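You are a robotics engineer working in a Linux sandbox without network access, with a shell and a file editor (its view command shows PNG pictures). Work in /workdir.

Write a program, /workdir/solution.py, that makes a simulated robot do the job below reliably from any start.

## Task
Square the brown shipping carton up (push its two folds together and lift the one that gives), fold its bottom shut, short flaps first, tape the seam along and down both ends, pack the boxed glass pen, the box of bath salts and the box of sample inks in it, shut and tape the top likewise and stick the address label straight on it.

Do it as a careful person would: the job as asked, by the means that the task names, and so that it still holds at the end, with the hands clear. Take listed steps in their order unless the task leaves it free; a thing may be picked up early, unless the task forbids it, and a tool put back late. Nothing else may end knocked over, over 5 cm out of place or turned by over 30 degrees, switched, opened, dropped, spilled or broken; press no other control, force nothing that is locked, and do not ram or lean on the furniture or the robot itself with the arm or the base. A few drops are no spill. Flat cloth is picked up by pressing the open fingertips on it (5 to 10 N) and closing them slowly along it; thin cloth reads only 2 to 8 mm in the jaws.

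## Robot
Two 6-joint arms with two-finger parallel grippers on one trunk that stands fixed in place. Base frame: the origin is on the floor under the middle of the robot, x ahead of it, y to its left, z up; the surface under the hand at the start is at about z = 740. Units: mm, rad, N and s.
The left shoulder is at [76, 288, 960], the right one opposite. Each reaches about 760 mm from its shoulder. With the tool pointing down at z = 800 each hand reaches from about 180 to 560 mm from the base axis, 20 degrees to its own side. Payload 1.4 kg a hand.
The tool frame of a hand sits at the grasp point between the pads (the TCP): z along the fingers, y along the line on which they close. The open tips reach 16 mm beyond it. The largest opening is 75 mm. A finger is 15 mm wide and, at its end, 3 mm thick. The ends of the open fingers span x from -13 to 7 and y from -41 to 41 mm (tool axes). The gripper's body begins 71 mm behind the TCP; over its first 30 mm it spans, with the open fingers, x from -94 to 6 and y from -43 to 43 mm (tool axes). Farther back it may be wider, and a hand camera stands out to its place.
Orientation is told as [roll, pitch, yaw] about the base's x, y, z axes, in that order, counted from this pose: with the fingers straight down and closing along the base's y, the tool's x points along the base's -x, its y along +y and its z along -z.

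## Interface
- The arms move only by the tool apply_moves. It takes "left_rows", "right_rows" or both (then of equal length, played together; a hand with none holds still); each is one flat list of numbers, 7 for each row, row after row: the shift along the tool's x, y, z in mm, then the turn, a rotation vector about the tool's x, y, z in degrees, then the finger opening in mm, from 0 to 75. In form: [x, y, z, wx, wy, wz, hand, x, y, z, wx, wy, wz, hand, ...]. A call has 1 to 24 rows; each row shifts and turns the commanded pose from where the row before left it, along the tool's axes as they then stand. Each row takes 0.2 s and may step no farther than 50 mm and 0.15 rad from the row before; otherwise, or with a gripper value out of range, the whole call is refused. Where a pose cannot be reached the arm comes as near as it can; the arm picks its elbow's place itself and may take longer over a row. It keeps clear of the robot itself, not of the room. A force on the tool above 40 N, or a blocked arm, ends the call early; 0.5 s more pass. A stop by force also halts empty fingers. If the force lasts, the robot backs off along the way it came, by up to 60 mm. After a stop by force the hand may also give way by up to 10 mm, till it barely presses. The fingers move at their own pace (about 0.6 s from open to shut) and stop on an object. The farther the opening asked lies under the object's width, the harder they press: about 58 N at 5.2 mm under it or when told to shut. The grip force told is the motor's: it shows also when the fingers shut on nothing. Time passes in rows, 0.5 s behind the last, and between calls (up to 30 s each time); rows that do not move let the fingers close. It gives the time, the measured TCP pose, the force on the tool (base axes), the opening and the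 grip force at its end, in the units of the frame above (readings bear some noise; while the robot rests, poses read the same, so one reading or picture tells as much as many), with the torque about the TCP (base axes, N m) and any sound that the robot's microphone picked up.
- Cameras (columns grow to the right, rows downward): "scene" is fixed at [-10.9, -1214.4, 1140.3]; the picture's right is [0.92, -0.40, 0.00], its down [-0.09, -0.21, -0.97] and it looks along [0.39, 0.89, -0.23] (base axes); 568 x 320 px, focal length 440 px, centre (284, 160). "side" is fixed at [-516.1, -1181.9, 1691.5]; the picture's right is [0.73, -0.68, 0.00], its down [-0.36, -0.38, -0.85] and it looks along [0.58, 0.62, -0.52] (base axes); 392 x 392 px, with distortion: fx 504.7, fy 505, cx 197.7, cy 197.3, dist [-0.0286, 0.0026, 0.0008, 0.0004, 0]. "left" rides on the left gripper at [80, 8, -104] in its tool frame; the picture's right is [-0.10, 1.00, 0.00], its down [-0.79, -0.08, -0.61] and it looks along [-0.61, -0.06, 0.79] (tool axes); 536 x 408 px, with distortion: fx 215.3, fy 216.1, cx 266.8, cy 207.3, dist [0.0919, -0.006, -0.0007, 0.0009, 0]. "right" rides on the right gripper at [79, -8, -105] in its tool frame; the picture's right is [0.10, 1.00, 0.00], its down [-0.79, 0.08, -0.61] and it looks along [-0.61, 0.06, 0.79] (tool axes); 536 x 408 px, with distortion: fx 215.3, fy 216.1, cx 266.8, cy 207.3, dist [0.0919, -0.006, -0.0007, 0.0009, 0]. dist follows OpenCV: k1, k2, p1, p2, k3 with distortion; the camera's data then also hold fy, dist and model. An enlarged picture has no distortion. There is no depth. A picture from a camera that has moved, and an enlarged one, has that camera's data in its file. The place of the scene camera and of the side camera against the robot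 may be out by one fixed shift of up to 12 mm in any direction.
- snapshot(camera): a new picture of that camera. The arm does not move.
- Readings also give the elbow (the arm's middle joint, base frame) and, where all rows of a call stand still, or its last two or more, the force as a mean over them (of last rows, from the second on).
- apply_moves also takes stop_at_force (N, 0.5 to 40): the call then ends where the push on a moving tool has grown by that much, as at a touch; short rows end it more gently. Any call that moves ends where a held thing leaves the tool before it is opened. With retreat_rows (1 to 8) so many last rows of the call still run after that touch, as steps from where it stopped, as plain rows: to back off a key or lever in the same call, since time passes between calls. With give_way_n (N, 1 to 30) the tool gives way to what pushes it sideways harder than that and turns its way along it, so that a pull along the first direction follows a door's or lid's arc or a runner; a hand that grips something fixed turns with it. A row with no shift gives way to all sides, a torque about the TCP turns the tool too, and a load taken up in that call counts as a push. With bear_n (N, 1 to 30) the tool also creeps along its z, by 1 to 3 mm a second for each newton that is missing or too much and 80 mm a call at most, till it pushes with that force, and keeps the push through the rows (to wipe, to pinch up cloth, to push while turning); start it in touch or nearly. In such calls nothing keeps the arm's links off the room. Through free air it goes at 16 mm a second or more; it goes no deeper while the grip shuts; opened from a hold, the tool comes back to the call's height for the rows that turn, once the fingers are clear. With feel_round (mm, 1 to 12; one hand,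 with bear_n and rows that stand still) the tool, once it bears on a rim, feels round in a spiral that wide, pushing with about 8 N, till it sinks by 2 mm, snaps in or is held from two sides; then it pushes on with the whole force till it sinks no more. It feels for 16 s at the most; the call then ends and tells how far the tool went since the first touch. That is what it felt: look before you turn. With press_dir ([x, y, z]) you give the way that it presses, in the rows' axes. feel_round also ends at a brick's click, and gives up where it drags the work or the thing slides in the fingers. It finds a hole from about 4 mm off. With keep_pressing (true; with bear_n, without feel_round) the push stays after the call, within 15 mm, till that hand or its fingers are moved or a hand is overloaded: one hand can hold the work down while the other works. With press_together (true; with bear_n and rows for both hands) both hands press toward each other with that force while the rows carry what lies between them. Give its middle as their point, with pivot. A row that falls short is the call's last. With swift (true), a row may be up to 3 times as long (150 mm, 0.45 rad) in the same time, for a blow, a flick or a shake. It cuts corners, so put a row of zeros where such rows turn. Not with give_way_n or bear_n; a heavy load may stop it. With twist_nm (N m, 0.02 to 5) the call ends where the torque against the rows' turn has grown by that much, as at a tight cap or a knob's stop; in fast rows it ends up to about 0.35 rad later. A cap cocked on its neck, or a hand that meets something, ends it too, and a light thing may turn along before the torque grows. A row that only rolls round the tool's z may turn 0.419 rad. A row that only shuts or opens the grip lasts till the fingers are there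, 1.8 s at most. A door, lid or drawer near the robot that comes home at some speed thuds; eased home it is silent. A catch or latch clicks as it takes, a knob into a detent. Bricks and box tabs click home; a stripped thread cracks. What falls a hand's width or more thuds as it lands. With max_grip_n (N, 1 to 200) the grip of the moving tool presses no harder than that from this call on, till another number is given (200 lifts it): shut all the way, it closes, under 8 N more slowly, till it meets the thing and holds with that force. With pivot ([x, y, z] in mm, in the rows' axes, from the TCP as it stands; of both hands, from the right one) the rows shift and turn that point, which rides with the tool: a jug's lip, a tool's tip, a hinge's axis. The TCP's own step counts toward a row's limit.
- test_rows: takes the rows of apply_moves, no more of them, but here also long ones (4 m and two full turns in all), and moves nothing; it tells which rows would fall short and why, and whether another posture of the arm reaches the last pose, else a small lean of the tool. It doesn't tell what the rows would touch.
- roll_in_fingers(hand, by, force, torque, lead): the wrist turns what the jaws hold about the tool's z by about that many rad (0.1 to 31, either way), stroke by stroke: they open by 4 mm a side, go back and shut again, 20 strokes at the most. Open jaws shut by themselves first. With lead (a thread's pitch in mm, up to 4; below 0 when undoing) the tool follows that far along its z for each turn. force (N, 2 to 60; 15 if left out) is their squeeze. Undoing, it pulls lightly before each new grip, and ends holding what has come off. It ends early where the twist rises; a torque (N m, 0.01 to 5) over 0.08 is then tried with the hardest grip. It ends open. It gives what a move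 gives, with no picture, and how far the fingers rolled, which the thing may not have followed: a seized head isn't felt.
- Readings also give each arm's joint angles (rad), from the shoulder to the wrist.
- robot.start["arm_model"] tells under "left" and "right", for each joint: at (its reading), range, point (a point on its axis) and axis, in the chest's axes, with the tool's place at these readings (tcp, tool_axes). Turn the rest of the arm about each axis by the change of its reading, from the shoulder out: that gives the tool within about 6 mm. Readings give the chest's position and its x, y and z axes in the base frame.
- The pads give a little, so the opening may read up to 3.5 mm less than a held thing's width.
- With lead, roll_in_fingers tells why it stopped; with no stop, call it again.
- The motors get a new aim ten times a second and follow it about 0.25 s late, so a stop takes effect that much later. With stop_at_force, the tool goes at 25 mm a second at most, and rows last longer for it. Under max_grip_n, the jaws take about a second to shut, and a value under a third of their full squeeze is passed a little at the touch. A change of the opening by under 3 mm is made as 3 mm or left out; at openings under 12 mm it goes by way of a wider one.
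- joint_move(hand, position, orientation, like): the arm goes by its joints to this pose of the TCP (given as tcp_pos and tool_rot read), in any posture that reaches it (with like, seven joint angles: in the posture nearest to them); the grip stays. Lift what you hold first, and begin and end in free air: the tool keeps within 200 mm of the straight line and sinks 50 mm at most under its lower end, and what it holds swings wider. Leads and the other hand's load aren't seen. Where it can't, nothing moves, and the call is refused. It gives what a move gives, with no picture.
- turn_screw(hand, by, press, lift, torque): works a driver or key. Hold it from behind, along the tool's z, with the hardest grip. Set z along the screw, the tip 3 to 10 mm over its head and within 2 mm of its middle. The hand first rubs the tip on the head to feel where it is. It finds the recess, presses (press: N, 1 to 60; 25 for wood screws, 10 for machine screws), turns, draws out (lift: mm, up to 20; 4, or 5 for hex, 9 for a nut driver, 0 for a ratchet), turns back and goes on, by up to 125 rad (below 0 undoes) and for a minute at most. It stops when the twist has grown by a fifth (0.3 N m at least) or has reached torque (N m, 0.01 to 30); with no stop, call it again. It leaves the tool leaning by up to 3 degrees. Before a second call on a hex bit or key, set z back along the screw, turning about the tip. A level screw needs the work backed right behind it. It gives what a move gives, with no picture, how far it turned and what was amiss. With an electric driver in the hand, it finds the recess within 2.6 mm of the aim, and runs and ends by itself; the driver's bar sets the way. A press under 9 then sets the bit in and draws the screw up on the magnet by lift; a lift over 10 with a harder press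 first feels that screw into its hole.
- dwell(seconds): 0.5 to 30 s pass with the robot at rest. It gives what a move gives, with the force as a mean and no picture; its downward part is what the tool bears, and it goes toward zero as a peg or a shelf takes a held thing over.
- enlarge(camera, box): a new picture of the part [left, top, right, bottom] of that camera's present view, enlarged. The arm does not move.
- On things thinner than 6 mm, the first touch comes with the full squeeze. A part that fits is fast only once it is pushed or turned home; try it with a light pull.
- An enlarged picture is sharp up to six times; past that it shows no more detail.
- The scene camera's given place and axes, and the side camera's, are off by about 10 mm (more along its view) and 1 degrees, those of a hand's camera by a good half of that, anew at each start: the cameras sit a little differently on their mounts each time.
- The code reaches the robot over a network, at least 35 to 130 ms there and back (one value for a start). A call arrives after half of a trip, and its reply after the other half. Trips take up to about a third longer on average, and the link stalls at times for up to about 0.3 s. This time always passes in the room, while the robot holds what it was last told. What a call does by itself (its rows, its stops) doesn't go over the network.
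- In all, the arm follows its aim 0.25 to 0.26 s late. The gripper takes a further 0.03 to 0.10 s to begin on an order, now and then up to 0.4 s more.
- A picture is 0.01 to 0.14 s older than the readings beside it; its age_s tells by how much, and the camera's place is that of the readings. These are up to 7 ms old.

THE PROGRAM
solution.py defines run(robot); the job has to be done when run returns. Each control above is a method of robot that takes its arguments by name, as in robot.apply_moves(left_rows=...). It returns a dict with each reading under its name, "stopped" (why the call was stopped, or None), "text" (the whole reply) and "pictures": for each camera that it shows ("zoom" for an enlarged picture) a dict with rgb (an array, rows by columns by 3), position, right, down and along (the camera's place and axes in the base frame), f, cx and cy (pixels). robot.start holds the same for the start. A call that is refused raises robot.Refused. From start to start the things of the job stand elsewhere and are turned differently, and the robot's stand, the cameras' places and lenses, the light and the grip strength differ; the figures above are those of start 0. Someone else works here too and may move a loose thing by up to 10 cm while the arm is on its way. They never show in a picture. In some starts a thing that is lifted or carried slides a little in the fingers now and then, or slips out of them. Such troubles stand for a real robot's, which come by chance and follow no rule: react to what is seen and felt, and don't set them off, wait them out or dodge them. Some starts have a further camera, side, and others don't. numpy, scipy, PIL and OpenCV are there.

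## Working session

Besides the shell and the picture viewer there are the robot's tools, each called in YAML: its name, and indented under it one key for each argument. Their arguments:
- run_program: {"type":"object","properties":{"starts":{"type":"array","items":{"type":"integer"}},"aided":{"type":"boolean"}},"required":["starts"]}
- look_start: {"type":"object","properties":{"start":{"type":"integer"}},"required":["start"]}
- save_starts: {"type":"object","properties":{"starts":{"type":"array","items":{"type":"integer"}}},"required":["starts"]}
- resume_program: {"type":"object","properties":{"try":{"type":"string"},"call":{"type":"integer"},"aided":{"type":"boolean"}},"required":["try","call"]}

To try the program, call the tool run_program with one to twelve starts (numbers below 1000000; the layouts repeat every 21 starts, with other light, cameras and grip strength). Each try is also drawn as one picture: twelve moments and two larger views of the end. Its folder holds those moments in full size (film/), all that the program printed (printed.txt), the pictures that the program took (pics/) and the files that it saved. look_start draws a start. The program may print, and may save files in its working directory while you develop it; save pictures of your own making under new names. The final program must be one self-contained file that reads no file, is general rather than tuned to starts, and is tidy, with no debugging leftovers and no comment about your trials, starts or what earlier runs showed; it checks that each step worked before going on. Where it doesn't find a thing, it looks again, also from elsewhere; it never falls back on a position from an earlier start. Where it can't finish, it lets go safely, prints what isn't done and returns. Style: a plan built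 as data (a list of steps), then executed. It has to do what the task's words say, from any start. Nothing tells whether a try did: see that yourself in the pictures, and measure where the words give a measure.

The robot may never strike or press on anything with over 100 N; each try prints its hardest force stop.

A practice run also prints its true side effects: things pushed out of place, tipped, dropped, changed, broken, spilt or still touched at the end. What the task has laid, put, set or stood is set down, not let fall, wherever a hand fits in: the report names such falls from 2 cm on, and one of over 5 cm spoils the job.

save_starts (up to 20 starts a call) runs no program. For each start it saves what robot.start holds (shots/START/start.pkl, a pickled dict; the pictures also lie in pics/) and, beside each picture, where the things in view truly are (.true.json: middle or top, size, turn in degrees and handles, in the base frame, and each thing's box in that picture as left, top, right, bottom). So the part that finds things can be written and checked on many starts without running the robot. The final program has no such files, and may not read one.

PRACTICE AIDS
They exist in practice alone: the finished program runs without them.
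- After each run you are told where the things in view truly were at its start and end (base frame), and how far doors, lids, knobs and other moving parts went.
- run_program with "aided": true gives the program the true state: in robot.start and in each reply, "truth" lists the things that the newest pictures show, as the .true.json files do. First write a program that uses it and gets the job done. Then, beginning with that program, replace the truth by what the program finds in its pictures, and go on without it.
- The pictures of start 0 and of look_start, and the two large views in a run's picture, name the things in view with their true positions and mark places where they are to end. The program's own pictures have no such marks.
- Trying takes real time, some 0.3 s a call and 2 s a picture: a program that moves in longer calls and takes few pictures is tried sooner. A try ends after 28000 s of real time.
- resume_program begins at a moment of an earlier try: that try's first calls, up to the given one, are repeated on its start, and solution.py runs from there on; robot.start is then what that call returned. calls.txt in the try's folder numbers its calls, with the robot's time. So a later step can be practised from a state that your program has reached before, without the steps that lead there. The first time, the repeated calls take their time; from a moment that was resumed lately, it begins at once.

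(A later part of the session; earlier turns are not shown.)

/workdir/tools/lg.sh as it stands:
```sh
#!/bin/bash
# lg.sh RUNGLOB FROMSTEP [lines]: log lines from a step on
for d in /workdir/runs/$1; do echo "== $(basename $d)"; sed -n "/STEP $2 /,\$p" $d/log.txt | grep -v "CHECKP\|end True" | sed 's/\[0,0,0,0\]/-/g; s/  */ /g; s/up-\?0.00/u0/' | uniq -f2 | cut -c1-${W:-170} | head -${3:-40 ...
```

```bash
cd /workdir && cat src/handling.py
```

```text
# ----------------------------------------------------------------------------------------------------------------------
# Handling the carton with the fingertips
# ----------------------------------------------------------------------------------------------------------------------


def downward_turns(count, rolls):
    """Orientations of a tool, spread evenly from straight down to a little above level."""
    k = np.arange(count) + 0.5
    heights, bearings = -1 + 1.15 * k / count, k * np.pi * (3 - np.sqrt(5))
    ways = np.column_stack([np.sqrt(1 - heights ** 2) * np.cos(bearings), np.sqrt(1 - heights ** 2) * np.sin(bearings), heights])
    return np.array([axes(way, Z) @ rot(Z, roll) for way in ways for roll in np.arange(rolls) * 360 / rolls])


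COARSE_TURNS, FINE_TURNS = downward_turns(90, 16), downward_turns(220, 16)
RISE = 20                                                         # how far over their middles the upright carton's walls are clamped
STEEPEST = 13                                                     # fingertips that point down farther slide on an upright wall
LEVEL_TURNS = np.array([axes(rot(Z, swing) @ rot(X, -pitch) @ Y, Z) @ rot(Z, roll)
                        for pitch in (8, STEEPEST) for swing in range(-44, 17, 4) for roll in range(0, 360, 20)])
TABLE_TOP = Box(pose(), [0, -2000, 0], [2000, 2000, TABLE])


def touching(point, normal, turns):
    """For each orientation, the tool's pose with which the fingertips touch a surface at this point."""
    depth = (-(normal @ turns) @ TIP_CORNERS.T).max(axis=-1)
    return poses_of(point + depth[..., None] * normal - turns @ TIP, turns)


def fingertip_layers(points, normals, lean, weight=1.0, turns=FINE_TURNS, steady=True):
    """The poses with which closed fingertips may touch each of these points, leaning by so much at most, and their costs.

    A steady hand keeps its orientation."""
    leans = np.degrees(np.arccos(-normals @ turns[:, :, 2].T))
    allowed = leans < lean
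    useful = allowed.all(axis=0) if steady else allowed.any(axis=0)
    return dict(layers=[touching(point, normal, turns[useful]) for point, normal in zip(points, normals)],
                costs=np.where(allowed, weight * (leans / 60) ** 2, np.inf)[:, useful], links=steady or None)


def paired_turns(rolls, leans):
    """Orientations with which both open fingertips touch a face that looks along y, and which may follow which."""
    turns = np.array([rot(Y, roll) @ axes(-Y, X) @ rot(Y, lean) for roll in rolls for lean in leans])
    roll, lean = np.divmod(np.arange(len(turns)), len(leans))
    return turns, (roll[:, None] == roll) & (np.abs(lean[:, None] - lean) <= 2), np.tile(leans, len(rolls))


Carry = namedtuple("Carry", "ways grips pushes end")
Bend = namedtuple("Bend", "ways bed phases")
Press = namedtuple("Press", "ways stages pushes")
Fold = namedtuple("Fold", "press walls angles tracks")
Creasing = namedtuple("Creasing", "last place radii moments")
Touch = namedtuple("Touch", "tip tilt force opening", defaults=[0 * Z, 0])
Hold = namedtuple("Hold", "corner left right")
Phase = namedtuple("Phase", "holds settle wait", defaults=[False, 0])

DRAGS = [(lean, [x, y, 9], [190, -y, 12.5]) for lean in (30, 40) for x, y in ((-40, 0), (-80, 0), (-80, -40), (-80, 40))]
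SET = 0.6                                                         # the share of a bend that a crease keeps
CREASINGS = {SHORT_WALLS: Creasing(148, 0, ([0, 90, 148], [62, 56, 38]), ([17, 60, 90, 150], [350, 370, 260, 170])),
             LONG_WALLS: Creasing(90, -20, ([0, 90], [60, 54]), ([14, 25, 55, 70, 90], [350, 430, 430, 340, 260]))}


def at_folds(corner, share=1.0, left_off=(0, 0, 0), right_off=(0, 0, 0)):
    """The left fingertips on the table at the left fold, and the right ones pushing the right fold toward them."""
    sine, cosine, beyond = np.sin(np.radians(corner)), np.cos(np.radians(corner)), max(corner - 90, 0)
    fold = np.array([LENGTH / 2 + WIDTH * cosine + BOARD * sine + 5 - beyond / 15, 0, WIDTH * sine - 3.2 + beyond / 10])
    force = share * np.interp(corner, [5, 8, 12, 20, 30, 45, 60, 90], [24, 22, 19, 14, 10, 7, 5, 4])
    push, down = force * unit(fold + LENGTH / 2 * X), (2 + 0.15 * force) * (not np.any(left_off))
    return Hold(corner, Touch(np.add([-117, 0, 1], left_off), np.interp(corner, [60, 100], [45, 57]), push * [1, 1, 0] - down * Z),
                Touch(fold + right_off, np.interp(corner, [0, 30, 80, 110], [0, -10, -10, 8]), -push))


def astride(corner, along=0.0, down=0.0, right_off=(0, 0, 0), left_off=(0, 0, 0), opening=32):
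    """The right fingers astride the raised fold, one on the upper wall and one on the right wall; the left ones at the left fold."""
    tilt, slope = np.interp(corner, [104, 136], [-30, -10]), np.radians(max(corner, 60))
    half = rot(Y, -tilt) @ X * opening / 2
    fold = LENGTH / 2 * X + rot(Y, -corner) @ X * WIDTH + BOARD * np.array([1 / np.tan(slope / 2), 0, 2])
    on_wall = fold + 2 * half[2] * np.array([1 / np.tan(slope), 0, 1])
    return Hold(corner, at_folds(max(corner, 100), 0.7, left_off).left,
                Touch(on_wall - half + right_off, tilt, np.array([-along, 0, -down]), opening))


ASIDE = (-115, 0, 170)


def raising(corner):
    """The phases that push the two folds together until the walls lean past upright, and let them spring back."""
    def beyond(*angles):
        return [at_folds(max(angle, corner)) for angle in angles]
    return [Phase([at_folds(corner, 0, (-18, 0, 40), (15, 0, 48)), at_folds(corner, 0, (-7, 0, 0.5), (10, 0, 0))], settle=True),
            Phase([at_folds(corner, 0)] + beyond(2, 5, 8, 13)),
            Phase(beyond(19, 24, 30, 42, 54)),
            Phase(beyond(66, 78, 90, 100, 108, 116), wait=12),
            Phase([at_folds(104, 0), at_folds(90, 0), at_folds(76, 0), at_folds(62, 0, (-12, 0, 3), (12, 0, 0)),
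                   at_folds(62, 0, (-24, 0, 45), (17, 0, 50))])]


def overbending(corner, wait=15):
    """The phases that take the walls from their resting angle to their stop, from where they spring back square."""
    return [Phase([astride(corner, right_off=(12, 0, 34)), astride(corner, right_off=(11, 0, 6))], settle=True),
            Phase([astride(corner, 0, 1, (9, 0, 0)), astride(corner, 1, 1.5), astride((corner + 90) / 2, 3, 2.5), astride(90, 3.5, 3),
                   astride(102, 3.5, 4), astride(114, 1, 7.5)]),
            Phase([astride(114, 0.5, 7.5, left_off=off) for off in ((-26, 0, 10), (-62, 0, 60), ASIDE)]),
            Phase([astride(angle, 0, 7, left_off=ASIDE) for angle in (121, 128, 136)], wait=wait),
            Phase([astride(angle, 0, down, (4, 0, 0), ASIDE) for angle, down in ((125, 4), (114, 3), (102, 2), (90, 1))]
                  + [astride(90, 0, 0, off, ASIDE) for off in ((10, 0, 6), (14, 0, 36))])]


class Handling:
    """What the two hands do with the carton."""

    def __init__(self, rig):
        self.rig, self.carton, self.guesses, self.bent = rig, None, [], []

    def place_carton(self, carton):
        self.carton = carton
        self.rig.obstacles["carton"] = carton.boxes()

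    def expect(self, carton, *alternatives, bent=()):
        """Notes what the carton should be like after the next action, what else it may be like, and which flaps are bent."""
        self.guesses, self.bent = [carton, self.carton, *alternatives], bent

    def has_room(self, stages, margin=3.0):
        """Whether the carton keeps clear of all other things in these stages."""
        points = np.vstack([box.skeleton() for stage in stages for box in stage.boxes()])
        points = np.vstack([points] + [points * [1, 1, 0] + Z * (TABLE + height) for height in (15, 74)])
        return all(box.distance(points).min() > margin - self.rig.squeeze for box in self.rig.besides("carton"))

    def go_to(self, ways, grips=None):
        """Takes the hands through free air to where their ways begin."""
        self.rig.fingers(grips or dict.fromkeys(ways, 0))
        self.rig.gather({arm: way.qs[0] for arm, way in ways.items()})
        self.rig.settle(*ways, within=1.2)
        self.note("arrived")

    def plan_touches(self, tracks, stages, away=((20, 0), (20, 0)), **limits):
        """Ways for the closed fingertips along rows of points and normals.

        They begin and end away from the surface: off it and above it by the first of these pairs, and by the others in turn."""
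        rows = [0, *range(len(stages)), *[-1] * (len(away) - 1)]
        offs, heights = np.array([away[0], *[(0, 0)] * len(stages), *away[1:]]).T
        wishes, touched = {}, [[TABLE_TOP, *stages[row].boxes()] for row in rows]
        for arm, track in tracks.items():
            points, normals = np.array(track)[rows].swapaxes(0, 1)
            points = points + offs[:, None] * normals + np.outer(heights, Z)
            wishes[arm] = dict(**fingertip_layers(points, normals, **limits), grip=0, ignore=("carton", "table"), room=4, touched=touched)
        return self.rig.plan_both(wishes)

    def plan_slide(self, carton, goal):
        """How two fingertips drag the flat carton to another site, or None."""
        stages = [carton] + [carton.copy(frame) for frame in line([carton.frame, goal.frame], 40, 8)]
        for lean, *spots in DRAGS if self.has_room(stages[2:] + stages[-1:]) else ():
            tracks = {arm: np.array([apply(bed_of(stage), spot) for stage in stages]) for arm, spot in zip(self.rig.arms, spots)}
            ways = self.plan_touches({arm: [(point, Z) for point in track] for arm, track in tracks.items()}, stages, lean=lean)
            if ways:
                return Carry(ways, None, {arm: unit(track[-1] - track[0] + 1e-6) for arm, track in tracks.items()}, stages[-1])
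        return None

    def slide(self, plan):
        rig, ways = self.rig, plan.ways
        self.expect(plan.end)
        self.go_to(ways)
        rig.straight({arm: way.poses[[1, 1]] for arm, way in ways.items()}, {arm: [0 * Z, -5 * Z] for arm in ways}, rows=3)
        rig.straight({arm: way.poses[2:-1] for arm, way in ways.items()}, {arm: 1.7 * plan.pushes[arm] - 5 * Z for arm in ways}, step=10)
        self.place_carton(plan.end)
        rig.straight({arm: way.poses[-2:] for arm, way in ways.items()}, rows=3)

    def plan_bending(self, carton, phases):
        """How both hands' closed fingertips go through the holds of these phases on the lying carton, or None."""
        def hand(touch, pitch):
            turned = bed[:3, :3] @ rot(X, pitch) @ axes(rot(Y, -touch.tilt) @ -Z, -Y)
            return pose(apply(bed, touch.tip) - turned @ TIP, turned)
        bed, holds, pitches = bed_of(carton), [hold for phase in phases for hold in phase.holds], np.arange(-24, 49, 12)
        stages = [lying_carton(bed, hold.corner) for hold in holds]
        ways = self.has_room(stages[::2]) and self.rig.plan_both({
            arm: dict(layers=[[hand(getattr(hold, arm.name), pitch) for pitch in pitches] for hold in holds], costs=(pitches / 40) ** 2,
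                      links=np.abs(pitches[:, None] - pitches) <= 12, grip=getattr(holds[0], arm.name).opening, ignore=("carton", "table"), room=2,
                      touched=[[TABLE_TOP, *stage.boxes()] for stage in stages])
            for arm in self.rig.arms})
        return Bend(ways, bed, phases) if ways else None

    def bend(self, plan):
        """Takes the fingertips through the phases, and checks that the carton keeps up with them."""
        rig, (ways, bed, phases), done = self.rig, plan, 0
        self.expect(*(lying_carton(bed, corner) for corner in (phases[-1].holds[-1].corner + 3, 78, 48, 32, 16)))
        self.go_to(ways, {arm: getattr(phases[0].holds[0], arm.name).opening for arm in ways})
        for phase in phases:
            part, done = slice(done, done + len(phase.holds)), done + len(phase.holds)
            thrusts = {arm: [bed[:3, :3] @ getattr(hold, arm.name).force for hold in phase.holds] for arm in ways}
            rig.straight({arm: way.poses[part] for arm, way in ways.items()}, thrusts, rows=4)
            self.place_carton(lying_carton(bed, phase.holds[-1].corner))
            self.note("bent", phase.holds[-1].corner)
            if phase.settle:
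                rig.settle(rig.right, within=0.6)
            if max(gap(arm.tool, arm.target)[0] for arm in ways) > 28:
                raise Trouble("the fingertips have slipped off the carton")
            if phase.wait:
                rig.call("dwell", seconds=phase.wait)

    def plan_tumble(self, carton, goal):
        """How the hands lift the carton between its short walls, turn it about its long axis and set it down, or None.

        The left hand's open fingertips turn it; it pivots on the closed fingertips of the right."""
        rig = self.rig
        frames = [carton.copy(frame).rested().frame for frame in line([carton.frame, goal.frame], 70, 15)]
        frames = [carton.frame] * 2 + [shifted(frame, 20 * Z) for frame in [carton.frame] + frames] + frames[-1:] * 2
        stages = [carton.copy(frame) for frame in frames]
        spot = np.array([0, BOARD / 2, RISE * (TOP in (carton.up, goal.up))])
        faces = {arm: np.array([stage.wall(carton.short_wall(arm.side)) for stage in stages]) @ pose(spot) for arm in rig.arms}
        for face in faces.values():
            face[[0, -1]] = face[[0, -1]] @ pose(22 * Y)
        turns, links, leans = paired_turns(np.arange(0, 360, 15), np.arange(-21, 29, 7))
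        drives = faces[rig.left][:, None] @ touching(0 * Y, Y, turns)
        on_wall = spot[2] + 41 * np.abs(turns[:, 2, 1]) < HEIGHT / 2 - 10
        costs = np.where(on_wall & (-drives[..., 2, 2] <= np.sin(np.radians(STEEPEST))), (leans / 25) ** 2, np.inf)
        pivots = fingertip_layers(faces[rig.right][:, :3, 3], faces[rig.right][:, :3, 1], 36, 3, LEVEL_TURNS)
        scene = dict(ignore=("carton",), touched=[stage.boxes() for stage in stages])
        ways = self.has_room(stages[2:-1]) and rig.plan_both({rig.left: dict(layers=drives, costs=costs, links=links, grip=75, **scene),
                                                              rig.right: dict(**pivots, grip=0, **scene)})
        pushes = {arm: -face[:, :3, 1] for arm, face in faces.items()}
        return Carry(ways, {rig.left: 75, rig.right: 0}, pushes, stages[-1]) if ways else None

    def tumble(self, plan, force=9.0):
        rig, (ways, grips, pushes, end) = self.rig, plan
        self.expect(end, self.carton.at(end.site))
        self.go_to(ways, grips)
        rig.straight({arm: shifted(way.poses[1], 2 * pushes[arm][1]) for arm, way in ways.items()}, rows=5)
        rig.straight({arm: way.poses[1] for arm, way in ways.items()}, {arm: force * pushes[arm][1] for arm in ways}, rows=4)
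        self.note("clamped")
        rig.straight({arm: way.poses[2:-1] for arm, way in ways.items()}, {arm: force * pushes[arm][2:-1] for arm in ways}, step=12, degrees=3)
        self.note("carried")
        self.place_carton(end)
        rig.straight({arm: way.poses[-2:] for arm, way in ways.items()}, rows=4)

    def bear(self, plan, place, extras, share=1.0):
        """Takes the fingertips to a place on their ways, counted in stages, with a share of their pushes and of some extras."""
        k = min(int(place), len(plan.stages) - 2)
        forces = {arm: share * ([k + 1 - place, place - k] @ plan.pushes[arm][k:k + 2] + extras[arm]) for arm in extras}
        self.rig.straight({arm: blend(way.poses[k + 1], way.poses[k + 2], place - k) for arm, way in plan.ways.items()}, forces, rows=2)

    def work_along(self, plan, parts, within, hold=0):
        """Takes the fingertips through the stages in so many steps each, pushing as hard as it takes to keep within so many mm of
        their ways, but never lifting the carton. Gives the place that they have got to and the extras to their pushes."""
        self.go_to(plan.ways)
        extras, last = {arm: np.zeros(3) for arm in plan.ways}, len(plan.stages) - 1
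        for place in [*np.linspace(0, last, int(last * parts) + 1), *[last] * hold]:
            for _ in range(4):
                self.bear(plan, place, extras)
                lags = {arm: np.minimum(arm.lag(), [99, 99, 99 * (arm.thrust[2] < 0.5)]) for arm in extras}
                extras = {arm: np.clip(extra + 0.6 * arm.force_for(lags[arm]), -9, [9, 9, extra[2] - arm.thrust[2] + 0.8]) for arm, extra in extras.items()}
                worst = max(map(np.linalg.norm, lags.values()))
                self.note("borne", place, *(arm.thrust for arm in extras))
                if worst < within * (0.57 if place == last else 1):
                    break
            if worst > 14:
                return place - 0.01, extras
            if place == last and hold:
                self.rig.call("dwell", seconds=2)
        return last, extras

    def plan_push(self, carton, goal):
        """How two fingertips push the standing carton toward another site, or None.

        They slide on its walls. So they either shove it crosswise by a long wall, or move it lengthwise and turn it by its short walls."""
        turning = goal.site[2] - carton.site[2]
        midway = seam_of(carton.at((carton.site + goal.site) / 2))
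        lengthwise, crosswise, _ = (goal.site - carton.site) * [1, 1, 0] @ midway[:3, :3]
        normal, lever = -np.sign(crosswise) * Y, np.clip(140 * turning / (abs(lengthwise) + 1), -45, 45)
        shove = (abs(crosswise) / 6, crosswise * midway[:3, 1] + np.clip(turning, -abs(crosswise) / 2, abs(crosswise) / 2) * Z,
                 {arm: ((WIDTH / 2 + BOARD) * normal - 70 * arm.side * X, normal) for arm in self.rig.arms})
        twirl = (max(abs(lengthwise) / 6, abs(turning) / 3), lengthwise * midway[:3, 0] + turning * Z,
                 {arm: (-arm.side * ((LENGTH / 2 + BOARD) * X + lever * Y), -arm.side * X) for arm in self.rig.arms})
        for need, move, touches in sorted([shove, twirl], key=lambda choice: -choice[0]):
            stages = [carton] + [carton.copy(frame) for frame in line([carton.frame, carton.at(carton.site + move).frame], 30, 12)]
            tracks = {arm: [(apply(seam, point - 42 * Z), seam[:3, :3] @ normal) for seam in map(seam_of, stages)] for arm, (point, normal) in touches.items()}
            ways = need >= 1 and self.has_room(stages[1:]) and self.plan_touches(tracks, stages, [(20, 0), (16, 0), (30, 130)], lean=70, weight=2,
                                                                               turns=COARSE_TURNS, steady=False)
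            if ways:
                return Press(ways, stages, {arm: np.zeros((len(stages), 3)) for arm in ways})
        return None

    def push(self, plan):
        self.expect(plan.stages[-1])
        place, _ = self.work_along(plan, 2, 4.5)
        self.note("pushed")
        self.rig.obstacles["carton"] = self.carton.boxes() + plan.stages[-1].boxes()
        offs = {arm: way.poses[int(place) + 1][:3, 3] - way.poses[-3, :3, 3] for arm, way in plan.ways.items()}
        self.rig.straight({arm: pose(offs[arm]) @ way.poses[-2:] for arm, way in plan.ways.items()})

    def plan_folding(self, carton, walls, alone=None):
        """How the closed fingertips fold the upper flaps of the short or the long walls, or None.

        Where the flap of one wall is folded alone, the other hand holds the opposite wall."""
        creasing, end, folded = CREASINGS[walls], carton.up, [alone] if alone else walls
        start, last = min(*(carton.flaps[wall, end] for wall in folded), 80), 90 if alone else creasing.last
        angles = np.linspace(start, last, 2 + int((last - start) / 18))
        stages, tracks, pushes = [carton.folded(folded, end, angle) for angle in angles], {}, {}
        radii = np.interp(angles, *creasing.radii)
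        forces = np.interp(angles, *creasing.moments) * np.minimum((angles - start) / (15 + 0.4 * start), 1) / radii
        for arm in self.rig.arms:
            wall = carton.short_wall(arm.side) if walls == SHORT_WALLS else carton.long_wall(arm.side)
            faces = np.array([carton.flap(wall, end, angle * (wall in folded)) for angle in angles])
            tracks[arm] = [(apply(face, [creasing.place * arm.side, BOARD / 2, radius if wall in folded else -16]), face[:3, 1]) for face, radius in zip(faces, radii)]
            pushes[arm] = -faces[:, :3, 1] * np.c_[forces if wall in folded else forces * np.cos(np.radians(angles))]
        ways = self.plan_touches(tracks, stages, [(14, 0), (0, 0)], lean=80, weight=4, turns=COARSE_TURNS, steady=False)
        return ways and Fold(Press(ways, stages, pushes), folded, angles, tracks)

    def fold(self, plan, hold=3):
        """Folds flaps step by step, holds them for their creases to set, and lets them spring back. Tells whether they went all the way."""
        (press, walls, angles, tracks), end = plan, self.carton.up
        places = np.arange(len(angles))
        self.expect(self.carton.folded(walls, end, max(SET * angles[-1], angles[0])), bent=[(wall, end) for wall in walls])
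        place, extras = self.work_along(press, 2.3, 7, hold)
        self.note("folded", place)
        resting = max(SET * np.interp(place, places, angles), angles[0])
        for back, share in zip(np.linspace(place, np.interp(resting - 6, angles, places), 5)[1:], (0.6, 0.3, 0.1, 0)):
            self.bear(press, back, extras, share)
        self.place_carton(self.carton.folded(walls, end, resting))
        self.rig.straight({arm: shifted(arm.target, 22 * unit(0.7 * Z + track[round(back)][1])) for arm, track in tracks.items()})
        return place == places[-1]
```

```bash
cd /workdir && W=200 tools/lg.sh '076_start6' 10 60 | grep -v "roller\|heard"; cat src/job.py
```

```text
== 076_start6
191 398s STEP 10 fold the short flaps of the bottom
197 412s . arrived l[-0.9 -0.1 2.7] r[ 0.4 0.3 -0.2] | [423.5, -169.3, 3.0] up-1.00 c88.5 - -
232 454s . folded 148.0 l[-0.3 0.4 1.3] r[-0.1 -0.7 -1.1] | [424.0, -175.0, 3.7] up-1.00 c88.4 [0,146,0,147] [0,0,1,0]
241 467s seen [427.1, -175.8, 3.8] up-1.00 c87.6 [-1,88,1,88] [0,-2,2,0] cpu1
241 467s true [424.1, -174.8, 3.7] up-1.00 c88.3 [0,88,0,89] [0,0,1,0] 
241 467s STEP 11 fold the long flaps of the bottom
247 480s . arrived l[-0.5 1.3 -0.8] r[-0.4 0.1 -1.5] | [424.1, -174.8, 3.7] up-1.00 c88.3 [0,88,0,89] [0,0,1,0]
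251 486s . pushed l[-0.5 0.2 -0.1] r[ 0.6 -1.5 -0.7] | [429.0, -170.8, 38.9] up-1.00 c90.4 [0,88,0,89] [0,0,1,0]
256 494s seen [430.6, -170.5, 38.7] up-1.00 c90.8 [1,88,-1,88] [1,0,1,1] cpu1
256 494s true [428.6, -170.7, 38.8] up-1.00 c90.6 [0,88,0,89] [0,0,1,0] 
262 509s . arrived l[ 0.6 -0.2 -1. ] r[-0.1 0.1 -0.6] | [428.7, -170.7, 38.9] up-1.00 c90.6 [0,88,0,89] [0,0,1,0]
296 551s . folded 90.0 l[-0.4 -0.9 -0.8] r[ 0.3 0.3 -1.4] | [385.4, -213.6, 58.8] up-1.00 c87.4 [68,88,2,89] [3,0,0,0]
305 564s seen None cpu2
305 564s true [353.0, -270.9, 59.0] up-0.91 c87.4 [41,88,1,89] [2,0,0,0] BAD
305 564s PRINT fold the long flaps of the bottom: the hands cannot turn the carton @ fold_long_flaps>arrange>first
318 593s end False cpu18
318 593s PRINT stopped after step 11 @ run>work
# ----------------------------------------------------------------------------------------------------------------------
# The job
# ----------------------------------------------------------------------------------------------------------------------

TAPING_GRASPS = [gun_grasp(True, lean) for lean in (-12, -6, 0)]
GUN_CHOICES = {(False, 30): 0, (False, 22): 0.5, (False, 14): 2, (False, 6): 5, (True, -12): 0, (True, -24): 0.3, (True, 0): 0.3, (True, 10): 2,
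               (False, 35): 3, (False, 30, 10): 3, (False, 35, 12): 6, (False, 35, 20): 10, (False, 38, 26): 16, (False, 35, -12): 6}
GUN_GRASPS = [gun_grasp(*choice) for choice in GUN_CHOICES], list(GUN_CHOICES.values())
IDEAL_SITES = {SIDE: (410, -200, -5), BOTTOM: (430, -170, 3), TOP: (450, -165, 3)}
SLANTS = (40, 33)                                                 # by how much the carton may be turned for taping
SHIFTS = np.array(sorted(np.mgrid[-120:121:15, -120:76:15, 0:1].reshape(3, -1).T, key=lambda shift: np.hypot(shift[0], 1.3 * shift[1])))
TURNED_SHIFTS = (SHIFTS[:, None] + np.outer([0, -8, 8], Z)).reshape(-1, 3)
UNSEEN = [Box(pose(), [0, -1100, 0], [1200, 500, TABLE + 80]), Box(pose(), [-300, 420, 0], [1200, 600, 2000]),
          Box(pose([550, 0, TABLE], rot(Y, 22)), [0, -650, 0], [300, 20, 310])]           # kept clear of till the room is known


CREASED = 40                                                      # the angle from which a flap counts as creased
NO_ROOM = "there is no room to work in"


def shut(carton):
    return carton.folded(WALLS, carton.up, 90)


def roomiest(sites, suits, leeways=(9, 4, 0)):
    """The first of these sites that suits even if the carton misses it by as much as may be."""
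    misses = np.array([[1, 0.6, -0.25], [1, 0.6, 0.25], [-1, -0.6, 0], [0, 0, 0]])
    return first((site for leeway in leeways for site in sites if all(map(suits, site + leeway * misses))), NO_ROOM)


class Job:
    """For each step, a method that does it and one that tells whether it is done."""

    def __init__(self, robot):
        rig = self.rig = Rig(robot)
        self.calibration, self.sight, self.hands = Calibration(rig), Sight(rig), Handling(rig)
        self.carrying = Carrying(rig, self.sight)
        self.packing, self.taping, self.labelling = Packing(rig, self.carrying), Taping(rig, self.hands), Labelling(rig, self.hands)
        self.goods = {thing.name: thing for thing in (boxed("pen", "purple", [200, 44, 33], 1.0), boxed("bath salts", "yellow", [100, 55, 40], 2.0),
                                                      boxed("inks", "teal", [80, 52, 45], 1.5))}
        self.gun, self.label = Gun(), Label()
        self.sites, self.slants = {}, {}                           # where the carton is squared and each end closed, how it is taped
        self.stands, self.landings = {}, {}                        # where it can be tumbled, where it shall be when an end has come up
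        self.moved, self.packed, self.label_laid, self.attempt = set(), set(), False, 0
        rig.obstacles["unseen"] = UNSEEN

    def see_carton(self):
        """The carton, looked at anew if it has been touched."""
        hands = self.hands
        if hands.guesses:
            hands.place_carton(self.sight.measure(hands.guesses, hands.bent))
            hands.guesses = []
        return hands.carton

    # Getting to know the place

    def find_mounts(self):
        for arm in self.rig.arms:
            if not arm.mounted and not arm.find_mount(self.rig.look(arm)):
                arm.find_mount(self.sight.scan(arm.name, (250, 600), (-400, 100)))

    def mounts_found(self):
        return all(arm.mounted for arm in self.rig.arms)

    def calibrate(self):
        rig, calibration = self.rig, self.calibration
        for arm in (rig.right, rig.left):
            calibration.add(rig.look(arm))
        for arm in (rig.right, rig.left):
            rig.park(rig.other(arm))
            for _ in range(14):
                if calibration.count(arm) >= 8:
                    break
                view = calibration.next_view(arm) if calibration.views else None
                if view is None:
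                    calibration.add(self.sight.scan(arm.name, (250, 700), (-500, 50)))
                else:
                    rig.travel(arm, view)
                    calibration.add(rig.look(arm))

    def calibrated(self):
        return all(self.calibration.count(arm) >= 7 for arm in self.rig.arms)

    def survey(self):
        sight = self.sight
        pictures = self.calibration.pictures() + [sight.scan(*area) for area in AREAS[:4]]
        carton = lying_carton(self.calibration.carton, 2)
        sight.table = table = find_table(pictures, carton.corners()[:, 0].min())
        self.rig.obstacles["room"] = room_boxes(table, first([find_board(pictures, table)], "the board with the instructions is not found"))
        for thing in [self.label, self.gun, *self.goods.values()]:
            sight.search(thing, pictures)
        self.hands.place_carton(carton)
        self.calibration.views.clear()
        del self.rig.obstacles["unseen"]

    def surveyed(self):
        return self.hands.carton is not None

    # Making room

    def plan_taping(self, carton, grasps=TAPING_GRASPS):
        for grasp in grasps:
            with self.rig.right.supposing(**load_of(self.gun, grasp), grip=self.gun.width), self.rig.without(self.gun.name):
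                strip = self.taping.plan(shut(carton), grasp)
            if strip:
                return strip
        return None

    def plan_closing(self, carton):
        """How to fold the long flaps, where the seam can be taped as well; or None."""
        return self.plan_taping(carton) and self.plan_folding(carton.folded(SHORT_WALLS, carton.up, 90), LONG_WALLS)

    def plan_folding(self, carton, walls):
        """How to fold two flaps further, or None.

        Folded together, the long flaps shove the empty carton about, and unlike flaps any carton: these are folded one at a time."""
        lower, higher = sorted(walls, key=lambda wall: carton.flaps[wall, carton.up])
        low, high = carton.flaps[lower, carton.up], carton.flaps[higher, carton.up]
        alone = low < CREASED and (high > low + 15 or (carton.up, walls) == (BOTTOM, LONG_WALLS))
        return self.hands.plan_folding(carton, walls, lower if alone else None)

    def suits_lying(self, carton):
        """Whether the carton can be squared and stood up from where it lies."""
        hands = self.hands
        return (self.sight.on_table(carton.frame[:3, 3], 70) and hands.plan_bending(carton, raising(2))
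                and hands.plan_bending(carton, overbending(64)) and self.plan_tumble(carton, BOTTOM, 3))

    def suits_closing(self, carton, slant, leeway):
        """Whether the standing carton can be closed at its site, also if it stands a little nearer or farther."""
        hands, slanted = self.hands, [carton.at([carton.site[0] + off, carton.site[1], slant]) for off in (0, -leeway, leeway)]
        return (self.sight.on_table(carton.frame[:3, 3], 90) and hands.has_room([carton, *slanted], 10) and all(map(self.plan_taping, slanted))
                and hands.plan_push(carton, slanted[0]) and self.plan_folding(carton, SHORT_WALLS)
                and all(self.plan_closing(slanted[0].folded([wall], BOTTOM, 54) if carton.up == BOTTOM else slanted[0]) for wall in LONG_WALLS))

    def suits_turning(self, carton):
        """Whether the carton, with its bottom shut, can be stood upright from where it lies."""
        return self.plan_turn(carton, carton.at(carton.site, TOP))

    def handover_spots(self, thing):
        """Places where a box may be set down for the right hand, and how awkward they are for it."""
        spots = np.array([thing.lying(x, y, yaw) for x in range(240, 541, 20) for y in range(-40, 181, 20) for yaw in range(0, 360, 15)])
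        spots = spots[self.carrying.room_at(thing, spots) > 10]
        return spots, self.carrying.rate(self.rig.right, thing, spots, packing_grasps(thing)).min(axis=1)

    def suits_packing(self, carton, spots):
        """Whether the right hand can pack the carton at its site, with so many places beside it to take each box from."""
        with self.rig.without(carton=carton.boxes()):
            return self.sight.on_table(carton.frame[:3, 3], 85) and self.hands.has_room([carton], 10) and all(
                (self.handover_spots(thing)[1] < 10).sum() >= spots and self.packing.plan(carton, thing, packing_grasps(thing)[0])
                for thing in self.goods.values())

    def choose_sites(self):
        """Chooses where the carton shall lie and stand, as if the gun and the goods were out of the way."""
        tube, sites, stands = Carton(np.eye(4)), self.sites, self.stands
        tray = tube.folded(WALLS, BOTTOM, 90)
        with self.rig.without(self.gun.name, *self.goods):
            for up, carton in ((TOP, tray), (BOTTOM, tube)):
                choices = ((site, slant, leeway) for leeway in (12, 0) for site in IDEAL_SITES[up] + SHIFTS for slant in SLANTS)
                sites[up], self.slants[up], _ = first((c for c in choices if self.suits_closing(carton.at(c[0], up), *c[1:])), NO_ROOM)
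            choices = (site for spots in (14, 2) for site in sites[TOP] + SHIFTS[:90] if self.suits_packing(tray.at(site, TOP), spots))
            self.landings = {BOTTOM: sites[BOTTOM], TOP: first(choices, NO_ROOM)}
            stands[TOP] = roomiest(self.landings[TOP] + TURNED_SHIFTS, lambda site: self.suits_turning(tray.at(site, SIDE)))
            stands[BOTTOM] = roomiest(sites[BOTTOM] + TURNED_SHIFTS, lambda site: self.plan_tumble(tray.at(site, BOTTOM), TOP, 1))
            sites[SIDE] = roomiest(IDEAL_SITES[SIDE] + TURNED_SHIFTS[:300], lambda site: self.suits_lying(tube.at(site, SIDE)), (16, 9, 3))

    def sites_chosen(self):
        return SIDE in self.sites

    def crowding(self, thing, frames):
        """For frames of a thing, by how many mm it reaches into the space that the hands need round the carton."""
        frames, balls, (xs, ys, _) = np.reshape(frames, (-1, 4, 4)), thing.balls(), np.transpose([*self.sites.values(), *self.stands.values(), *self.landings.values()])
        space = Box(pose(), [-500, ys.min() - 330, 0], [xs.max() + 180, ys.max() + 300, 2000])
        centres = balls[:, :3] @ frames[:, :3, :3].transpose(0, 2, 1) + frames[:, None, :3, 3]
        return np.maximum((balls[:, 3] - space.distance(centres)).max(axis=1), 0)

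    def crowding_goods(self):
        return [thing for thing in self.goods.values() if thing.name not in self.moved and self.crowding(thing, thing.frame) > 0]

    def move_goods(self, thing, spots, costs, dragging):
        """The left hand takes a box to the best of these spots. Tells whether it can."""
        choices = np.array([(flipped, lean, roll) for flipped in (0, 1) for lean in range(-40, 41, 10) for roll in (0, -8, 8, -15, 15)])
        grasps, awkward = [box_grasp(thing, *choice) for choice in choices], np.abs(choices) ** [1, 1, 3] @ [0, 0.05, 0.007]
        if dragging and (self.carrying.rate(self.rig.left, thing, thing.frame, grasps) + awkward).min() > 12:
            self.carrying.drag(self.rig.left, thing, grasps, awkward)
        return self.carrying.move(self.rig.left, thing, grasps, awkward, spots, costs)

    def clear_goods(self):
        while self.crowding_goods():
            for dragging, thing in product((False, True), sorted(self.crowding_goods(), key=lambda thing: -thing.frame[1, 3])):
                spots = np.array([thing.lying(x, y, yaw) for x in range(240, 661, 30) for y in range(100, 431, 25) for yaw in range(0, 360, 30)])
                if self.move_goods(thing, spots, self.crowding(thing, spots) / 3 - spots[:, 1, 3] / 60 + thing.span(spots, X) / 60, dragging):
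                    self.moved.add(thing.name)
                    break
            else:
                raise Trouble("the goods cannot be moved out of the way")

    def goods_clear(self):
        return not self.crowding_goods()

    def lay_gun_ready(self):
        """Lays the gun out of the way and so that the right hand can take it in the grasp for taping."""
        gun, right = self.gun, self.rig.right
        spots = np.array([gun.lying(x, y, yaw) for x in range(300, 661, 30) for y in range(-800, -439, 30) for yaw in range(0, 360, 12)])
        costs = self.carrying.rate(right, gun, spots, TAPING_GRASPS).max(axis=1) + self.crowding(gun, spots) / 3
        if not self.carrying.move(right, gun, *GUN_GRASPS, spots, costs):
            raise Trouble("the tape gun cannot be laid ready")
        self.moved.add(gun.name)

    def gun_ready(self):
        gun = self.gun
        within_reach = np.isfinite(self.carrying.rate(self.rig.right, gun, gun.frame, TAPING_GRASPS)).all()
        return within_reach and (gun.name in self.moved or not self.crowding(gun, gun.frame))

    def return_gun(self):
        spots = [nudged(self.gun.home, [x, y, yaw]) for x in (0, -12, 12) for y in (0, -12, 12) for yaw in (0, -8, 8)]
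        costs = np.array([sum(gap(spot, self.gun.home)) for spot in spots])
        if not self.carrying.move(self.rig.right, self.gun, *GUN_GRASPS, spots, costs):
            raise Trouble("the tape gun cannot be put back")

    def gun_returned(self):
        return self.gun.home is None or np.less(gap(self.gun.frame, self.gun.home), (28, 15)).all()

    # Squaring the carton, and turning it

    def slide(self):
        self.hands.expect(self.hands.carton)
        carton = self.see_carton()
        goal = lying_carton(bed_of(carton.copy(corner=90).at(self.sites[SIDE])), carton.corner)
        self.hands.slide(first([self.hands.plan_slide(carton, goal)], "the hands cannot slide the carton"))

    def slid(self):
        carton = self.see_carton()
        near = np.less(gap(bed_of(carton), bed_of(carton.copy(corner=90).at(self.sites[SIDE]))), np.multiply([20, 6], 1 + self.attempt / 2)).all()
        return near and self.suits_lying(lying_carton(bed_of(carton), 90))

    def bend(self, phases):
        carton = self.see_carton()
        self.hands.bend(first([self.hands.plan_bending(carton, phases(carton.corner))], "the hands cannot reach the carton's folds"))

    def open_up(self):
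        if self.see_carton().corner < 8 and not self.slid():
            self.slide()
        self.bend(raising)

    def opened_up(self):
        return self.see_carton().corner > 50

    def square(self):
        self.bend(overbending if self.opened_up() else raising)

    def squared(self):
        return self.see_carton().corner > 85

    def slanted(self, end):
        return np.r_[self.sites[end][:2], self.slants[end]]

    def arrange(self, planner, site):
        """Pushes the standing carton to a site, or near it to where the planner has a plan for it, and gives that plan."""
        def suits(site):
            there = carton.at(site)
            with self.rig.without(carton=there.boxes()):
                return self.sight.on_table(there.frame[:3, 3], 80) and self.hands.has_room([there]) and planner(there)

        for attempt in range(7):
            carton = self.see_carton()
            near = (np.abs(carton.site - site) < np.multiply([20, 20, 7], 1 + attempt / 3)).all()
            plan = near and planner(carton)
            if plan:
                return plan
            if near or not suits(site):
                site = roomiest(site + TURNED_SHIFTS[:210], suits, (8, 0))
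            pushes = (self.hands.plan_push(carton, carton.at(site + shift)) for shift in SHIFTS[:13])
            self.hands.push(first(pushes, "the hands cannot turn the carton"))
        raise Trouble("the carton does not come to where the hands can work on it")

    def plan_turn(self, carton, goal):
        return self.sight.on_table(np.array([carton.frame, goal.frame])[:, :3, 3], [[65], [85]]).all() and self.hands.plan_tumble(carton, goal)

    def plan_tumble(self, carton, toward, choices=13):
        """How to give the carton the next quarter turn toward having an end uppermost, or None."""
        stand, landing = self.stands[toward], self.landings[toward]
        if carton.up == SIDE:
            sites = [*np.linspace(landing, stand, int(np.linalg.norm(landing - stand) / 20), False), *stand + SHIFTS[:choices]]
            goals = (carton.at(site, toward) for site in sites)
        else:
            goals = (goal for site in stand + SHIFTS[:choices] for goal in [carton.at(site, SIDE)] if toward == BOTTOM or self.suits_turning(goal))
        return next(filter(None, (self.plan_turn(carton, goal) for goal in goals)), None)

    def turn_over(self, up):
        """Tumbles the carton by quarter turns till this end of it is uppermost."""
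        for _ in range(2):
            carton, planner = self.see_carton(), partial(self.plan_tumble, toward=up)
            if carton.up == SIDE and not self.squared():
                self.square()
            elif carton.up == SIDE:
                self.hands.tumble(first([planner(carton)], "the hands cannot turn the carton over"))
            elif carton.up != up:
                self.hands.tumble(self.arrange(planner, self.stands[carton.up]))

    def turned_over(self, up):
        return self.see_carton().up == up

    # Closing an end

    def lowest(self, walls, end):
        """The angle of the less folded of two flaps."""
        return min(self.see_carton().flaps[wall, end] for wall in walls)

    def fold_short_flaps(self, end):
        self.hands.fold(self.arrange(partial(self.plan_folding, walls=SHORT_WALLS), self.sites[end]))

    def short_flaps_folded(self, end):
        return self.lowest(SHORT_WALLS, end) > 82

    def fold_long_flaps(self, end):
        for _ in range(2):
            if not self.long_flaps_folded(end) and not self.hands.fold(self.arrange(self.plan_closing, self.slanted(end))):
                self.fold_short_flaps(end)

    def long_flaps_folded(self, end):
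        return self.lowest(LONG_WALLS, end) > CREASED

    def tape(self, end):
        rig, gun = self.rig, self.gun
        if not self.long_flaps_folded(end):
            self.fold_long_flaps(end)
        if not self.gun_ready():
            self.lay_gun_ready()
        self.carrying.take(rig.right, gun, self.arrange(self.plan_taping, self.slanted(end)).grasp)
        for _ in range(2):
            self.carrying.regard(rig.right)
            strip = first([self.plan_taping(self.hands.carton, [gun.grasp])], "the gun cannot be drawn over the carton")
            rig.travel(rig.right, strip.start)
        self.taping.tape(strip, shut(self.hands.carton))
        self.carrying.set_down(rig.right, gun.frame)

    def taped(self, end):
        if self.lowest(LONG_WALLS, end) > 80 and self.sight.taped(self.hands.carton):
            return True
        if self.lowest(LONG_WALLS, end) > 80:
            self.hands.expect(self.hands.carton.folded(LONG_WALLS, end, SET * 90), bent=[(wall, end) for wall in LONG_WALLS])
        return False

    # Packing and labelling

    def pack(self, name):
        thing, right, carrying = self.goods[name], self.rig.right, self.carrying
        grasps = packing_grasps(thing)
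        self.arrange(partial(self.packing.plan, thing=thing, grasp=grasps[0]), self.landings[TOP])
        if carrying.rate(right, thing, thing.frame, grasps).min() > 10:
            if not self.move_goods(thing, *self.handover_spots(thing), True):
                raise Trouble(f"the left hand cannot pass the {name} to the right one")
        carrying.take(right, thing, grasps[carrying.rate(right, thing, thing.frame, grasps).argmin()])
        self.packing.lower(self.hands.carton, thing)
        self.hands.expect(self.hands.carton)
        if self.sight.inside(right, thing, self.hands.carton):
            self.packed.add(name)
        else:
            self.sight.search(thing)

    def is_packed(self, name):
        return name in self.packed

    def stick_label(self):
        rig, label, labelling = self.rig, self.label, self.labelling
        if self.label_laid and self.label_on_carton() is None:
            self.sight.search(label)
            self.label_laid = False
        if not self.label_laid:
            self.arrange(partial(labelling.plan, label=label.frame), self.slanted(TOP))
            rig.park(rig.right)
            self.sight.inspect(rig.left, label)
            plan = first([labelling.plan(self.hands.carton, label.frame)], "the label cannot be reached")
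            labelling.take(plan.take)
            self.label_laid = True
            labelling.lay(plan.lay, plan.pin)
        carton = self.hands.carton
        self.hands.expect(carton)
        labelling.dab(first([labelling.plan_dabbing(carton, seam_of(carton) @ LABEL_SPOT)], "the label cannot be pressed on"))

    def label_on_carton(self):
        """By how many degrees the label on the carton is askew, or None where it isn't seen there."""
        spot = seam_of(self.see_carton()) @ LABEL_SPOT
        for arm, elevations in product(self.rig.arms[::-1], ((60, 88), (40, 65))):
            frame = found_near(self.label, [self.rig.watch(arm, self.label.marks(spot)[0].corners(), (180, 260), elevations)], spot, 30)
            self.note("label seen", frame is not None and gap(frame, spot))
            if frame is not None:
                return gap(frame, spot)[1]
        return None

    def labelled(self):
        askew = self.label_on_carton() if self.label_laid else None
        return askew is not None and askew < 10

    def let_go(self):
        self.carrying.recover()

    def hands_empty(self):
        return not self.carrying.loads

    def clear_hands(self):
        for arm in self.rig.arms:
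            self.rig.park(arm)

    def hands_clear(self):
        return all(np.abs(arm.q - PARKED[arm.name]).max() < 0.3 for arm in self.rig.arms)


Step = namedtuple("Step", "name do done arguments", defaults=[()])
TRIES = 5


def closing(name, end):
    return [Step(f"fold the short flaps of the {name}", Job.fold_short_flaps, Job.short_flaps_folded, [end]),
            Step(f"fold the long flaps of the {name}", Job.fold_long_flaps, Job.long_flaps_folded, [end]),
            Step(f"tape the {name}", Job.tape, Job.taped, [end])]


TIDYING = [Step("set down what the hands hold", Job.let_go, Job.hands_empty),
           Step("put the tape gun back", Job.return_gun, Job.gun_returned),
           Step("take the hands clear", Job.clear_hands, Job.hands_clear)]
PLAN = [Step("find how the cameras sit on the hands", Job.find_mounts, Job.mounts_found),
        Step("find the carton and calibrate the arms on it", Job.calibrate, Job.calibrated),
        Step("find the table and the things on it", Job.survey, Job.surveyed),
        Step("choose where to work", Job.choose_sites, Job.sites_chosen),
        Step("move the goods out of the way", Job.clear_goods, Job.goods_clear),
        Step("lay the tape gun ready", Job.lay_gun_ready, Job.gun_ready),
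        Step("slide the flat carton to its site", Job.slide, Job.slid),
        Step("push the carton's folds together", Job.open_up, Job.opened_up),
        Step("square the carton", Job.square, Job.squared),
        Step("stand the carton bottom up", Job.turn_over, Job.turned_over, [BOTTOM]),
        *closing("bottom", BOTTOM),
        Step("stand the carton upright", Job.turn_over, Job.turned_over, [TOP]),
        *(Step(f"pack the {name}", Job.pack, Job.is_packed, [name]) for name in SEATS),
        *closing("top", TOP),
        Step("stick the label on", Job.stick_label, Job.labelled)]


def work(job, step):
    """Does a step until its check is passed. Tells whether it was."""
    troubled, job.rig.wariness = False, 0.0
    for attempt in range(TRIES + 1):
        try:
            if troubled:
                job.carrying.recover()
            job.attempt, job.rig.squeeze, troubled = attempt, 1.5 * attempt * troubled, False
            if step.done(job, *step.arguments):
                return True
            if attempt < TRIES:
                step.do(job, *step.arguments)
        except Exception as trouble:
            print(f"{step.name}: {trouble}")
            troubled = True
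    return False


def run(robot):
    job, undone = Job(robot), list(PLAN)
    while undone and work(job, undone[0]):
        undone.pop(0)
    undone += [step for step in TIDYING if not work(job, step)]
    print("Not done: " + "; ".join(step.name for step in undone) if undone else "Done.")
```

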